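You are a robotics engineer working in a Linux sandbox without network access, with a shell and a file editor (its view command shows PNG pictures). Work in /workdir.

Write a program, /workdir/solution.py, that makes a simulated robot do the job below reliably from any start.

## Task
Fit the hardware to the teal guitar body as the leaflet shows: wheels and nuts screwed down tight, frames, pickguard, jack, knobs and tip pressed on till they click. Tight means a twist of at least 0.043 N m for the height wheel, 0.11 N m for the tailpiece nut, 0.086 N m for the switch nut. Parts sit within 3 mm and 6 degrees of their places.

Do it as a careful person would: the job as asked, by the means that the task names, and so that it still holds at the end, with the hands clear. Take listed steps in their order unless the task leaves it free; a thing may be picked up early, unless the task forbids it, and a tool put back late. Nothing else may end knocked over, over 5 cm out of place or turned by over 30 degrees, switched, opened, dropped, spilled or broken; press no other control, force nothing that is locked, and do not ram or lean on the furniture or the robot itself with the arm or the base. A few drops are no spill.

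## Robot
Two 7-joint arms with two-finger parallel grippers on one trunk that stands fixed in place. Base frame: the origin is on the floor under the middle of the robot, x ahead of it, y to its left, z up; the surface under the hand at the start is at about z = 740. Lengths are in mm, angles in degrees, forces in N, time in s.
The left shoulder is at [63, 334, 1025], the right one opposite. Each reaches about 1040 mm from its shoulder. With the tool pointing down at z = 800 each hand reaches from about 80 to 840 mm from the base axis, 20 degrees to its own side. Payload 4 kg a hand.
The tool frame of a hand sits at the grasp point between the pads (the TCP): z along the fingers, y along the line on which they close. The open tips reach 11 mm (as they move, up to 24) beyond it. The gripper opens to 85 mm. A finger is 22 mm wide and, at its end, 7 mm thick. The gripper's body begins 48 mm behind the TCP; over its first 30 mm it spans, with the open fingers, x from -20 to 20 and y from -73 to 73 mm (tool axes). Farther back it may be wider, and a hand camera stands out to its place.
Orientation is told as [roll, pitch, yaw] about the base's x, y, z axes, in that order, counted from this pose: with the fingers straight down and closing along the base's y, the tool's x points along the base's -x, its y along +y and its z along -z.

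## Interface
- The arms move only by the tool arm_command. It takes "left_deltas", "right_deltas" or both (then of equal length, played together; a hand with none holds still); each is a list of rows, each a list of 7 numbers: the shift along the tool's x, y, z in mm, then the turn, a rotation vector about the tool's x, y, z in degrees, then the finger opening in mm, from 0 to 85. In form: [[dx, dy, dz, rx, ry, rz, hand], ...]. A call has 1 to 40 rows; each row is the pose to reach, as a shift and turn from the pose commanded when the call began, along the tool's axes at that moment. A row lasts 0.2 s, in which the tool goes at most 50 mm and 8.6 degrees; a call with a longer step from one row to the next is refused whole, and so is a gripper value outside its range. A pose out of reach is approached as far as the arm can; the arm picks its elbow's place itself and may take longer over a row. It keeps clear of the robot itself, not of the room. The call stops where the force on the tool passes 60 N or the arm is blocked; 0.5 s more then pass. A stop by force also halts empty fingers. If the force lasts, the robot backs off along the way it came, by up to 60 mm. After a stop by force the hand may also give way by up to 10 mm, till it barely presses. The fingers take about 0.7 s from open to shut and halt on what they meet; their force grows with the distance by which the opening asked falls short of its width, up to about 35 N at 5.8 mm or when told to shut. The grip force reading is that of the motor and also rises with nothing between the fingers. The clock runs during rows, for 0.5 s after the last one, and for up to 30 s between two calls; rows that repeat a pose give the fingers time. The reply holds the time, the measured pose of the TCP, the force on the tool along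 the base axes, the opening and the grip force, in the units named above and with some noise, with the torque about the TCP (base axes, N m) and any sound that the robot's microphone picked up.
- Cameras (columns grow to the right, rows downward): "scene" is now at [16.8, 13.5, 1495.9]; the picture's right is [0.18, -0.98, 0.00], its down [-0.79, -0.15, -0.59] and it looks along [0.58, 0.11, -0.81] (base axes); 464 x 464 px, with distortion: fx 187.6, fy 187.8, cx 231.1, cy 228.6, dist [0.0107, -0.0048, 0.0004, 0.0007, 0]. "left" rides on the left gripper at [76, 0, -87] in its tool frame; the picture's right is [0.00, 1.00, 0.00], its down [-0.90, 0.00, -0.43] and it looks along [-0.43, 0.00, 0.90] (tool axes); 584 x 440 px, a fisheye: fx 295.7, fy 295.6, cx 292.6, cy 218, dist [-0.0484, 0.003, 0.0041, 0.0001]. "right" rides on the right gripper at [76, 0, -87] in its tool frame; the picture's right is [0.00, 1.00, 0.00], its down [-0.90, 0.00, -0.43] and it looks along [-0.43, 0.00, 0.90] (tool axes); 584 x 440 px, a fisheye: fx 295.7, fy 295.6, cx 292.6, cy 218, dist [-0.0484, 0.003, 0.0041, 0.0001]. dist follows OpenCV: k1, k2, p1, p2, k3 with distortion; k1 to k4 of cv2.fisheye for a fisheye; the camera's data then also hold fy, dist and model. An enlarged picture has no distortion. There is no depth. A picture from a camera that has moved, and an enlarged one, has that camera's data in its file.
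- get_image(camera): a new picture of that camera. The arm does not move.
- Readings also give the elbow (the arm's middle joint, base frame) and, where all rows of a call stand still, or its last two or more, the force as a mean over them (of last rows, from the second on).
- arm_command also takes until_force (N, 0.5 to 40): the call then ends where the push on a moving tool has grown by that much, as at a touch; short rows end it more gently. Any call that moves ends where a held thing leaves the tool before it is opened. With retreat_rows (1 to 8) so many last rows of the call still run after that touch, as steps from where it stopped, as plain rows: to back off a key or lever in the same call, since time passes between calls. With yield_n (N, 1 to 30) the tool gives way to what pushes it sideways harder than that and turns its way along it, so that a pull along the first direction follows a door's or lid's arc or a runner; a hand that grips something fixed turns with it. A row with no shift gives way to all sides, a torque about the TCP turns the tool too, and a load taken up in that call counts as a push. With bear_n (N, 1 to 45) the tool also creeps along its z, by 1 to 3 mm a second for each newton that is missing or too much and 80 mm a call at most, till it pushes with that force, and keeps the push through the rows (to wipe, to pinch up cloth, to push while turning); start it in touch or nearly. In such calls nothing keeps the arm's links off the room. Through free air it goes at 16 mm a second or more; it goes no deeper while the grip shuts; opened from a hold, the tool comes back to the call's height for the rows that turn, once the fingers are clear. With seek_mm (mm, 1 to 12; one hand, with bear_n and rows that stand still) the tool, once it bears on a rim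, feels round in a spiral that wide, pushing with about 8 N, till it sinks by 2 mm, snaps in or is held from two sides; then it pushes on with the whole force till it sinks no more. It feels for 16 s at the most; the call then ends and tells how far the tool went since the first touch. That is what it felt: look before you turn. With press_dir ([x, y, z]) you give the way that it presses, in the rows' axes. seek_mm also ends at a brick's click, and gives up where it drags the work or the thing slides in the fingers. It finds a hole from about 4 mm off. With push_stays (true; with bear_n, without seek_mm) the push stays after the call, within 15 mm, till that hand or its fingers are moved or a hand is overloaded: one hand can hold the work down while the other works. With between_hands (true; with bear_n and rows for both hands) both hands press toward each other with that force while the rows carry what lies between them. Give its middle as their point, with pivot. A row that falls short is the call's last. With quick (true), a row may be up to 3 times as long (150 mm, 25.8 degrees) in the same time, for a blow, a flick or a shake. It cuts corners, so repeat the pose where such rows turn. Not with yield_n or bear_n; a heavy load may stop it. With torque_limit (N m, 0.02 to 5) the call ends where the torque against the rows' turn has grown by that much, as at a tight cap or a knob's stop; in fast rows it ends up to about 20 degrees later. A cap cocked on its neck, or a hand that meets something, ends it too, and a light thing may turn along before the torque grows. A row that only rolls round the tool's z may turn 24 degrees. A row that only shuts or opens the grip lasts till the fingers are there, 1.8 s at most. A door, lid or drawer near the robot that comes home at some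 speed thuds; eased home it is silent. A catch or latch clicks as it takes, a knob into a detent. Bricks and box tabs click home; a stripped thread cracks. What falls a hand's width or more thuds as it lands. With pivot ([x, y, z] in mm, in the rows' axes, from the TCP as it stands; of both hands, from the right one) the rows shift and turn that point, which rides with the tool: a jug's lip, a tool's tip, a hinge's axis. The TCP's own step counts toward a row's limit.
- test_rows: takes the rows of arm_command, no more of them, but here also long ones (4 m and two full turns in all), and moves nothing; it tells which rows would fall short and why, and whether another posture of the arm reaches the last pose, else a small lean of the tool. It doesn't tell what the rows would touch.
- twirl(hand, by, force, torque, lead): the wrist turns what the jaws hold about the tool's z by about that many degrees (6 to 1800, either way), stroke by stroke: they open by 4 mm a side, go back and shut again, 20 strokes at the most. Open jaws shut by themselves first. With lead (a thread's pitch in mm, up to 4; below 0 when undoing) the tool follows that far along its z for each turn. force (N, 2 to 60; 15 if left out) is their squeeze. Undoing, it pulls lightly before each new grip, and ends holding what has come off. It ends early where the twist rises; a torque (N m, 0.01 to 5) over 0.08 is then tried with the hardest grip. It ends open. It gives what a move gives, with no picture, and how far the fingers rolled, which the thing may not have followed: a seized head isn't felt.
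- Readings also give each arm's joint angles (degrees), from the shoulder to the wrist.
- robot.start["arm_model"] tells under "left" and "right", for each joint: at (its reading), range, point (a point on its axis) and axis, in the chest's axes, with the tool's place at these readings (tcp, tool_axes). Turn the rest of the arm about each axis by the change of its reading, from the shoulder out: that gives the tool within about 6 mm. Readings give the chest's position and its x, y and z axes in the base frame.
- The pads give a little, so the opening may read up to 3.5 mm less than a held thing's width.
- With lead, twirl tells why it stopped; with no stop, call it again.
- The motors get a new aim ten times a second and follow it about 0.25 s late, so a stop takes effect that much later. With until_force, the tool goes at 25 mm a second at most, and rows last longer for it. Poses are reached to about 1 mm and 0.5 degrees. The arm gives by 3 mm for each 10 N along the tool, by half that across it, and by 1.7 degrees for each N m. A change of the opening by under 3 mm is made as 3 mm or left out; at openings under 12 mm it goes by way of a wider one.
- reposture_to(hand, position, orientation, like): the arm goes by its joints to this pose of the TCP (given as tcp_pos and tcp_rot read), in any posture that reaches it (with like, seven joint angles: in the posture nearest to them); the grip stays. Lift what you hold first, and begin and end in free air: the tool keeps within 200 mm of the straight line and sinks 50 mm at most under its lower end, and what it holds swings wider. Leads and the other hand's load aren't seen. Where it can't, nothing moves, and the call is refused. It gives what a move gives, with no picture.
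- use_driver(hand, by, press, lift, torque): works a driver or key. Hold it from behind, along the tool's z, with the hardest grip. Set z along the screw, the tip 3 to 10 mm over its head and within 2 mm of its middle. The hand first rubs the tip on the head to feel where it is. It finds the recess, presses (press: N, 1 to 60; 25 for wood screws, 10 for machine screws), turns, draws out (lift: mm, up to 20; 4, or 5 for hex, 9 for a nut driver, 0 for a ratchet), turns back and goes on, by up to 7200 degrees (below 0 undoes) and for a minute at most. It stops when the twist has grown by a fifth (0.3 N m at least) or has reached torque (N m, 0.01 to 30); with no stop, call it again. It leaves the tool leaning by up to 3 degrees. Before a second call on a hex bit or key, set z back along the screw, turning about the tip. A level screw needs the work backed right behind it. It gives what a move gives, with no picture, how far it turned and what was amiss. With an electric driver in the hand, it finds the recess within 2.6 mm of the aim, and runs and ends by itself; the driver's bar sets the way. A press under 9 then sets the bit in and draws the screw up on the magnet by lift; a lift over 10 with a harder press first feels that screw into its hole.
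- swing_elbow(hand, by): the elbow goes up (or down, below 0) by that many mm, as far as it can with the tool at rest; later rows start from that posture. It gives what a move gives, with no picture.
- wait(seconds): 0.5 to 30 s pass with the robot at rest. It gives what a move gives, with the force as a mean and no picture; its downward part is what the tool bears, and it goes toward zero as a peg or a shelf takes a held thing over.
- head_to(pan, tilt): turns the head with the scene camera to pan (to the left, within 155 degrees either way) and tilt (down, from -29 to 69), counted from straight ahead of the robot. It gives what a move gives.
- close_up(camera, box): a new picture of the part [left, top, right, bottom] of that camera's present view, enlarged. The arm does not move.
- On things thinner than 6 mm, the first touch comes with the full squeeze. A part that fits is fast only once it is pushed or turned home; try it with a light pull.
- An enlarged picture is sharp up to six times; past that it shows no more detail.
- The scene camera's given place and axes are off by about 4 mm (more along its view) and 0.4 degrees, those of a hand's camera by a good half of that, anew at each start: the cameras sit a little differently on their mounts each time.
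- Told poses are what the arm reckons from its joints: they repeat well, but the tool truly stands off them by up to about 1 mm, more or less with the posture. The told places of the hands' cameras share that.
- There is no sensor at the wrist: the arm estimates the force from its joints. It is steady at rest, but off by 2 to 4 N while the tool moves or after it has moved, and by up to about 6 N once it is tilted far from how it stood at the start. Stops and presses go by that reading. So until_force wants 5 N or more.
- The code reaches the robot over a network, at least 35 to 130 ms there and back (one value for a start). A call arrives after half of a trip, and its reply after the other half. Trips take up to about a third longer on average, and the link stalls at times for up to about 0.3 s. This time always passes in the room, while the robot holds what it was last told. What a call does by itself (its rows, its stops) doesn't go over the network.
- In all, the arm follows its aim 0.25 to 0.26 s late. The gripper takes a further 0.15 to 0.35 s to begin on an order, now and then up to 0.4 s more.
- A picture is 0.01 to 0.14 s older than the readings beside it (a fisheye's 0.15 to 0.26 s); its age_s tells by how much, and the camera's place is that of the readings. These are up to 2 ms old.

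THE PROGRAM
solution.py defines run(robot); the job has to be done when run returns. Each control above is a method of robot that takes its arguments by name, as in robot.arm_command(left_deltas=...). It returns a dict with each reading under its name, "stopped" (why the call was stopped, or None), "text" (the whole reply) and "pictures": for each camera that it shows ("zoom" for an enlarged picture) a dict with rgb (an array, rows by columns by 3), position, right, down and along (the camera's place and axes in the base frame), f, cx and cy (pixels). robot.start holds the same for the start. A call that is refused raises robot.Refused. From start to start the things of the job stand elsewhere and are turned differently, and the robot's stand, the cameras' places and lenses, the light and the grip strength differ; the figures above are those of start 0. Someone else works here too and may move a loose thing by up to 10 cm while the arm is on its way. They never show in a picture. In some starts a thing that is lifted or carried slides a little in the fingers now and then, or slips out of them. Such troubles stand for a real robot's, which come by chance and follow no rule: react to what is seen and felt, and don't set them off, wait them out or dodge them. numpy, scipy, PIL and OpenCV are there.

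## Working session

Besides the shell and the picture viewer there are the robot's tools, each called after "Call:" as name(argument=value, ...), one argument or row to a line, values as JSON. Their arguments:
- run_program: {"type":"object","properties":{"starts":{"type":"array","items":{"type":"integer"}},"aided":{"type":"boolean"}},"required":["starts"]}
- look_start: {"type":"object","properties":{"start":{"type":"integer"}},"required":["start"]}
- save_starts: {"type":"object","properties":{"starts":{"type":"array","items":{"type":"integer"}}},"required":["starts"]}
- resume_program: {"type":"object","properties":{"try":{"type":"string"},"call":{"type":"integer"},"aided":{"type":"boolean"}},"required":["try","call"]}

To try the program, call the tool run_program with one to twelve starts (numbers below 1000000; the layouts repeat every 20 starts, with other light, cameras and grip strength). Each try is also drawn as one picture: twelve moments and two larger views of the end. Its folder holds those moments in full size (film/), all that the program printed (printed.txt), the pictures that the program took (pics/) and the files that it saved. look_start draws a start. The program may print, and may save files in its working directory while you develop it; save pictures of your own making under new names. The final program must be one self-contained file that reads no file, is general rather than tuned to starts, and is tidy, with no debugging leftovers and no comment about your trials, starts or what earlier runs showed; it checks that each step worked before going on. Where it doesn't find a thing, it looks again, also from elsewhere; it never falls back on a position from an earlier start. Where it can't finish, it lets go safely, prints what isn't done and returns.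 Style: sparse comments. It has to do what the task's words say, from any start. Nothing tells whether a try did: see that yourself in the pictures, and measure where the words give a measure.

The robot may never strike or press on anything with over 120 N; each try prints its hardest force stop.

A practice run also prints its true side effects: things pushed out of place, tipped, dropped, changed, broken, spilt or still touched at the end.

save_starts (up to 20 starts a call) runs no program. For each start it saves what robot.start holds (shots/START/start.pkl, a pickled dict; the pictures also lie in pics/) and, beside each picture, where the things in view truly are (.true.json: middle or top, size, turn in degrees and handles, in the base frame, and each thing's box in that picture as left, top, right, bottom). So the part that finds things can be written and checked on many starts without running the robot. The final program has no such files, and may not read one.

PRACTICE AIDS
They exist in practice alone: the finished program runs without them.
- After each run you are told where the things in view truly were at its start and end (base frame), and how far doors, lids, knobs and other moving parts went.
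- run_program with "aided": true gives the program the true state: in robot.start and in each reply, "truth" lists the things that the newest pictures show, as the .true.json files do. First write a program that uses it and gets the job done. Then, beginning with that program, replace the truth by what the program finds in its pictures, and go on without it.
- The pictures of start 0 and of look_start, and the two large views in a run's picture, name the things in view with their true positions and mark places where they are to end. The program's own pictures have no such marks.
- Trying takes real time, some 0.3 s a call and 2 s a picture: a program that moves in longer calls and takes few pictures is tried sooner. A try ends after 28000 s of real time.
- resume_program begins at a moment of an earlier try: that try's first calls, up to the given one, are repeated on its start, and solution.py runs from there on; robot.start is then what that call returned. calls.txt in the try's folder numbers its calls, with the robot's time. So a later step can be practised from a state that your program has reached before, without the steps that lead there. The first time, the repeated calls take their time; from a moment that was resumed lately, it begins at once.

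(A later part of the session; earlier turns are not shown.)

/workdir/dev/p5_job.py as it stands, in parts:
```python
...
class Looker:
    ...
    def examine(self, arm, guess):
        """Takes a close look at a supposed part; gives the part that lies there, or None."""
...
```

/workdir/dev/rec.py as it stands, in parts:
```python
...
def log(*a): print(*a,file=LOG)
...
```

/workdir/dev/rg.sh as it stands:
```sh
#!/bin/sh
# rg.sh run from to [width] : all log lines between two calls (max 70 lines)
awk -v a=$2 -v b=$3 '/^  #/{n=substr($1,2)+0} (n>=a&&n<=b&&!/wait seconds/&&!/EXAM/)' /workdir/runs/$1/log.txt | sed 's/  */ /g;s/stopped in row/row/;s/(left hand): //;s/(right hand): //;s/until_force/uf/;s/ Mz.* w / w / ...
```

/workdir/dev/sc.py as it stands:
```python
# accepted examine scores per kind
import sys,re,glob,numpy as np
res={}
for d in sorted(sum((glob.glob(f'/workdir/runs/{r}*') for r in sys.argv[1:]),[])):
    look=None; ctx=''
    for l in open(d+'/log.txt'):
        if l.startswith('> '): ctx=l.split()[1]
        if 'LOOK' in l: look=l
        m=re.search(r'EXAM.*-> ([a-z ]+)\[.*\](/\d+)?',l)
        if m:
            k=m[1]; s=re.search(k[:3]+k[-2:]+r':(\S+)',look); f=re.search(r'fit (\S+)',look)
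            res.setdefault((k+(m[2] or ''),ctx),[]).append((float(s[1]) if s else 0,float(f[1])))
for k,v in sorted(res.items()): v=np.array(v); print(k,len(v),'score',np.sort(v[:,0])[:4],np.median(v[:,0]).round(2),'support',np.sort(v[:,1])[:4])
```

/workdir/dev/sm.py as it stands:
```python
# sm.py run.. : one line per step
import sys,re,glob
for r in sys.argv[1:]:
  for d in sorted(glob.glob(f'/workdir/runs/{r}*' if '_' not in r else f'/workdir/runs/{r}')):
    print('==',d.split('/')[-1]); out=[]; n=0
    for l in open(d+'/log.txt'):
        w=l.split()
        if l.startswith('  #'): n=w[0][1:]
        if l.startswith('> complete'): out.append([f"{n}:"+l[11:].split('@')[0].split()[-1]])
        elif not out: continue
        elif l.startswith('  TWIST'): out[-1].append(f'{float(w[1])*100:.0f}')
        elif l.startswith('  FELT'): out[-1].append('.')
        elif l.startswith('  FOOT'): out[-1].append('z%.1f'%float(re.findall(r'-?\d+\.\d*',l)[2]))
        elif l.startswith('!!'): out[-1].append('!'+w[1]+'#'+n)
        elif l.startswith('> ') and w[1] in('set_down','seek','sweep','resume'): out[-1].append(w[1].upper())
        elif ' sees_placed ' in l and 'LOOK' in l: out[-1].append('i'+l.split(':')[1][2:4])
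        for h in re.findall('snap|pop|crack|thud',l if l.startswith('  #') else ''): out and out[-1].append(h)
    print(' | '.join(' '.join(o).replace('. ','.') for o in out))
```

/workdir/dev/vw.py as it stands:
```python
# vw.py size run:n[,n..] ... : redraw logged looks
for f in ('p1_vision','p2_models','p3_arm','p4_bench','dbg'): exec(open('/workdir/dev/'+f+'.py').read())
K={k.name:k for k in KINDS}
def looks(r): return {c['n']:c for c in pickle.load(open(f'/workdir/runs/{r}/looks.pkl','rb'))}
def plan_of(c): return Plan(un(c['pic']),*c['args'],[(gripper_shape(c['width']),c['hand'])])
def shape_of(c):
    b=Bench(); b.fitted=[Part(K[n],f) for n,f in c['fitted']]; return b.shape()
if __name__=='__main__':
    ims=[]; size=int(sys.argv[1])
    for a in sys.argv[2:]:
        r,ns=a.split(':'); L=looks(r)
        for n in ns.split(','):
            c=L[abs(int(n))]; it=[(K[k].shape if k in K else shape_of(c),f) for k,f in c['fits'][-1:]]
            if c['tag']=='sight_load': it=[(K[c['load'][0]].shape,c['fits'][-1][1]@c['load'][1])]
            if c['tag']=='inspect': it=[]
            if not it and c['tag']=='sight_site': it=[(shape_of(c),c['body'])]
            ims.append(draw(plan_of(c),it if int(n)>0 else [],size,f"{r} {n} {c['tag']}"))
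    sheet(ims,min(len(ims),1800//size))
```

```bash
cd /workdir/dev; cat > ev.sh <<'E'
#!/bin/sh
# ev.sh RUN_startN pattern : event lines of one step (from its '> complete' on)
awk -v p="$2" '/^> complete|^TOPPLE/{on=($0~p)} on' /workdir/runs/$1/log.txt | grep -E '^(!!|TOPPLE|> (pick|lay|set_down|insert|seek|sweep))|EXAM.*-> [a-z]|FOOT|snap|thud|LOOK.*examine.*fit' | sed -E 's/  */ /g; s/\[[0-9]+s\]//; s/@\([^)]*\)//; s/\.[0-9]+ / /g3; s/Setback//' | cut -c1-130
E
chmod +x ev.sh; python3 sm.py 027 | cut -c1-900; ./ev.sh 027_start112 jack | head -30; python3 sc.py 027 | grep '/'
```

```text
== 027_start110
97:knob SEEK ...z3.4 snap i73 z-38.8 | 144:tip SEEK SET_DOWN z-46.5 .z19.4 snap i80 z-39.9 | 195:jack SEEK !pick#201 SEEK !pick#208 SEEK !pick#215 SEEK !pick#222 SEEK !pick#229 SEEK !pick#237 SEEK !pick#244 SEEK !pick#251 | 261:pickup SEEK SET_DOWN z-0.3 .z-12.3 i85 z-37.4 | 305:knob SEEK ........z4.1 snap i74 z-36.9 | 365:nut SEEK z-47.1
== 027_start111
94:knob SEEK ........z3.6 snap i75 z-38.1 | 156:tip SEEK SET_DOWN z-45.7 .z19.6 snap i80 z-38.9 | 207:jack SEEK !pick#213 SEEK SWEEP SET_DOWN z-45.8 .z-4.1 !press#262 RESUME i39 !resume#265 SEEK !pick#273 SEEK !pick#276 SEEK !pick#284 SEEK !pick#293 SEEK !pick#304 SWEEP | 309:pickup SEEK SWEEP SWEEP SWEEP SWEEP SWEEP SWEEP SWEEP SWEEP !complete#309 .z-33.4 | 324:knob SEEK SET_DOWN z-46.0 !insert#348 SEEK .z3.9 snap i74 z-35.8 | 387:nut SEEK !pick#393 SEEK SET_DOWN z-46.2 z-46.8
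== 027_start112
95:knob SEEK .z3.7 snap i73 z-37.6 | 134:tip SEEK SET_DOWN z-46.1 .z19.9 snap i79 z-39.9 | 187:jack SEEK SET_DOWN z-46.8 .z-3.5 !press#226 RESUME i39 !resume#229 SEEK !pick#237 SEEK !pick#240 SEEK !pick#243 SEEK !pick#246 SEEK SWEEP !pick#279 SEEK !pick#286 | 296:pickup SEEK SET_DOWN .z-46.7 .z-11.9 i80 z-37.1 | 334:knob SEEK .z4.0 snap i73 z-37.1 | 374:nut SEEK z-47.0
== 027_start117
94:knob !pick#97 SEEK .z3.9 snap i74 z-38.1 | 139:tip SEEK SET_DOWN z-46.0 .z19.1 snap i80 z-39.3 | 190:jack SEEK !pick#196 SEEK !pick#203 SEEK !pick#210 SEEK !pick#217 SEEK !pick#224 SEEK !pick#231 SEEK !pick#238 SEEK !pick#245 SWEEP | 256:pickup SEEK SWEEP SWEEP SWEEP SWEEP SWEEP SWEEP SWEEP SWEEP !complete#256 z-34.3 | 272:knob SEEK SET_DOWN z-46.8 .z3.7 snap i77 z-35.8 | 325:nut SEEK !pick#337 !pick#341 SEEK z-47.1
== 027_start4
98:knob SEEK !insert#110 SEEK .z3.7 snap i71 | 148:tip SEEK SWEEP SWEEP SWEEP SWEEP SWEEP SWEEP SWEEP SWEEP !complete#542 z-39.9 | 561:jack SEEK SET_DOWN z-46.4 !insert#595 SEEK .z-4.4 !press#626 RESUME i39 !resume#629 SEEK !pick#643 SEEK !pick#655 SEEK !pick#668 SEEK !pick#680 SEEK !pick#693 .z-27.3 | 709:pickup SEEK SEEK SET_DOWN !lay#728 SEEK .z-11.7 i80 z-36.9 | 770:knob SEEK ...............!insert#837 SET_DOWN .z0.7 .z4.3 snap i71 z-37.0 | 878:nut SEEK z-47.0
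== 027_start8
93:knob SEEK ...z3.6 snap i74 z-38.2 | 140:tip SEEK SET_DOWN z-45.7 .z19.4 snap i77 z-39.5 | 191:jack SEEK !pick#197 SEEK !pick#204 SEEK !pick#211 SEEK !pick#218 SEEK !pick#225 SEEK !pick#232 SEEK !pick#239 SEEK !pick#249 z-29.1 | 263:pickup SEEK !pick#273 SEEK !pick#281 SEEK !pick#289 SEEK !pick#297 SEEK !pick#305 SEEK !pick#313 SEEK !pick#321 SEEK !pick#329 z-36.9 | 344:knob SEEK SET_DOWN z-45.7 ...z3.3 snap i72 z-37.8 | 402:nut SEEK z-47.0
TOPPLE jack [ 563.61 -299.56 746.65] [ 11 -49 108.43]
 FOOT [ 65.14 -431.85 -39.91] [ 11 -49 108.32]
> seek jack[ 563.7 -299.5 747. ]/63.5/124 
 LOOK 191 examine jacck:0.51 jacck:0.51 fit 0 tone [-0 0 0.27]
 EXAM jack[ 565. -303.7 746.1]/63.5/-24 -> jack[ 563.2 -304. 746.1]/63.5/-19
> pick right jack[ 563.2 -304. 746.1]/63.5/-19 jack 
 LOOK 194 examine jacck:0.52 jacck:0.52 fit 0 tone [-0 0 0.24]
 EXAM jack[ 563.2 -304. 746.1]/63.5/-19 -> jack[ 562.6 -303 746.1]/63.5/-18
> set_down right jack 
> lay right [ 443.61 -191.56 740. ] [ 0. 0. 90.] 
 FOOT [ -54.94 -323.82 -46.79] [ 0 0 90.05]
> pick left jack[ 443.6 -191.6 740. ] jack 
 LOOK 207 examine jacck:0.64 jacck:0.64 fit 0 tone [-0 0 0 ]
 EXAM jack[ 443.6 -191.6 740. ] -> jack[ 442 -190 740. ]
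> insert left jack 
 FOOT [ 75.01 127.6 -3.51] [ 0 -0 135.01]
!! press ('the jack did not click')
!! resume ('the jack has left its place')
> seek jack[573. 260.2 782. ] 
 LOOK 235 examine knoob:0.64 swiip:0.58 fit 0 tone [-1 -0 0.09]
 EXAM jack[570.4 256.4 808.9]/180/0 -> jack[566. 255 787. ]
> pick left jack[566. 255.5 787. ] jack 
 LOOK 238 examine knoob:0.53 jacck:0.51 fit 0 tone [-0 0 0 ]
 EXAM jack[566. 255.5 787. ] -> jack[579.7 260 803.5]/116/-71
!! pick ('the jack was not where it had been seen')
> seek jack[566. 255.5 787. ] 
> pick left jack[579.7 260.4 803.5]/116/-71 jack 
 LOOK 241 examine knoob:0.57 heiel:0.52 fit 0 tone [-0 -0 0 ]
 EXAM jack[579.7 260.4 803.5]/116/-71 -> jack[566 255 787. ]
!! pick ('the jack was not where it had been seen')
('jack/116', 'pick') 4 score [0.   0.   0.51 0.52] 0.26 support [0.42 0.47 0.5  0.52]
('jack/116', 'scout') 10 score [0.   0.48 0.49 0.52] 0.58 support [0.24 0.3  0.38 0.39]
('jack/63', 'pick') 3 score [0.49 0.52 0.59] 0.52 support [0.48 0.5  0.53]
('jack/63', 'scout') 33 score [0.47 0.48 0.49 0.49] 0.53 support [0.3  0.38 0.39 0.39]
('knob/90', 'pick') 4 score [0.71 0.72 0.73 0.78] 0.72 support [0.72 0.78 0.85 0.89]
('knob/90', 'scout') 12 score [0.69 0.72 0.72 0.75] 0.75 support [0.46 0.46 0.57 0.66]
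('pickup/90', 'pick') 1 score [0.58] 0.58 support [0.41]
('pickup/90', 'scout') 10 score [0.59 0.68 0.69 0.71] 0.72 support [0.42 0.45 0.61 0.64]
('switch tip/90', 'pick') 5 score [0.72 0.75 0.75 0.75] 0.75 support [0.55 0.61 0.64 0.69]
('switch tip/90', 'scout') 5 score [0.74 0.75 0.75 0.76] 0.75 support [0.53 0.61 0.62 0.66]
('tailpiece nut/90', 'pick') 2 score [0.6  0.65] 0.62 support [0.64 0.72]
('tailpiece nut/90', 'scout') 6 score [0.53 0.53 0.55 0.56] 0.56 support [0.49 0.54 0.69 0.75]
```

```bash
cd /workdir/dev; python3 vw.py 300 027_start112:191,-191,194,207,-229,-238 027_start110:-199,199,-201 027_start117:-196 027_start111:-265 027_start4:-629; ./rg.sh 027_start112 217 229 | cut -c1-150
```

```text
 #218 363.1 l 4r w0 > 573.8 261.0 834.3 | -0.2 3.2 -135.1 F 0.7 0.6 -1.1 w 15.6 36.7 
 #219 365.9 l 11r w0 uf=7 > 574.1 260.8 826.5 | -0.2 3.2 -135.1 F 0.0 1.7 -0.7 w 15.6 36.4  row 11 TOUCH
 FELT jack left 0.28 0.3 -3.51 1.5
 #220 367.1 l 2r w23 > 574.1 260.8 826.5 | -0.2 3.2 -135.1 F 0.1 1.6 -1.2 w 22.8 0.0 
 FOOT [75.01 127.6 -3.51] [0.11 -0.04 135.01]
> press left jack@(75.0, 128.0) [393s]
 #221 368.1 l 2r w23 > 573.8 260.9 835.1 | -0.2 3.2 -135.1 F 0.2 1.4 -2.1 w 22.8 0.1 
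 #222 369.1 l 2r w0 > 575.2 260.0 832.8 | 0.1 0.1 -135.1 F -0.6 0.9 -0.3 w 0.0 29.8 
 #223 373.2 l 27r w0 uf=30 > 573.4 260.4 830.9 | 0.6 0.3 -135.1 F -1.4 1.6 1.3 w 0.0 30.0  row 17 TOUCH
 #224 374.3 l 2r w0 > 574.6 261.0 832.0 | -0.5 -0.1 -135.1 F -1.4 0.9 -1.2 w 0.0 29.4 
 #225 379.2 l 27r w0 uf=40 > 574.6 261.0 830.9 | 0.5 0.2 -134.9 F -1.4 0.7 0.5 w 0.0 29.6  row 21 TOUCH
 #226 380.2 l 2r w0 > 574.1 260.5 831.7 | -0.9 -0.5 -134.9 F -1.4 1.3 -0.2 w 0.0 29.7 
!! press Setback('the jack did not click')
 #227 381.9 l 4r w0 > 574.6 260.6 871.9 | -0.8 -0.4 -134.9 F -0.8 2.4 0.1 w 0.0 29.4 
> resume jack@(75.0, 128.0) [412s]
> visit left jack@(75.0, 128.0) [412s]
 #228 384.9 l 9r w40 > 573.5 259.9 871.9 | -0.2 -0.3 -179.9 F 0.6 2.0 -1.5 w 40.0 0.0 
 LOOK 230 sight_site other:0.47 other:0.45 fit 0.22 [497.69 131.85 787. ] [0. -0. 0.44]
 LOCAL [-0.13 0.14 0. ] [-0. -0. -0.]
 LOOK 231 sees_placed jacck:0.39
!! resume Setback('the jack has left its place')
> seek jack[573. 260.2 782. ] [417s]Traceback (most recent call last):
  File "/workdir/dev/vw.py", line 13, in <module>
    c=L[abs(int(n))]; it=[(K[k].shape if k in K else shape_of(c),f) for k,f in c['fits'][-1:]]
      ~^^^^^^^^^^^^^
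KeyError: 229
```

View /workdir/pics/t.png

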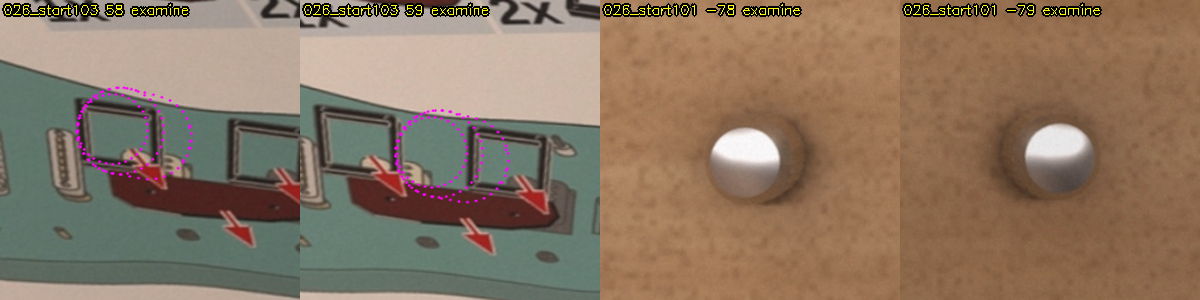

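```bash
cd /workdir && wc -l dev/p*.py && ls dev
```

```text
  374 dev/p1_vision.py
  293 dev/p2_models.py
  196 dev/p3_arm.py
  199 dev/p4_bench.py
  476 dev/p5_job.py
 1538 total
M_left.pkl
M_right.pkl
ba.py
ba2.py
base.py
bodies.pkl
bodyfind.py
cal0.pkl
cl.sh
dbg.py
dims.py
e1.py
e2.py
e3.py
e4.py
e5.py
e6.py
e7.py
e8.py
ed.py
ev.sh
ex.py
fake.py
fe.py
hd.py
hook.py
ih.py
lg.sh
mk.sh
nt.py
p1_vision.py
p2_models.py
p3_arm.py
p4_bench.py
p5_job.py
q7.py
rec.py
rg.sh
rz.py
sc.py
sm.py
st.py
t.py
t2.py
t3.py
tc.sh
tn.py
truth0.pkl
v023
vw.py
x1.py
x2.py
x3.py
x4.py
x5.py
```

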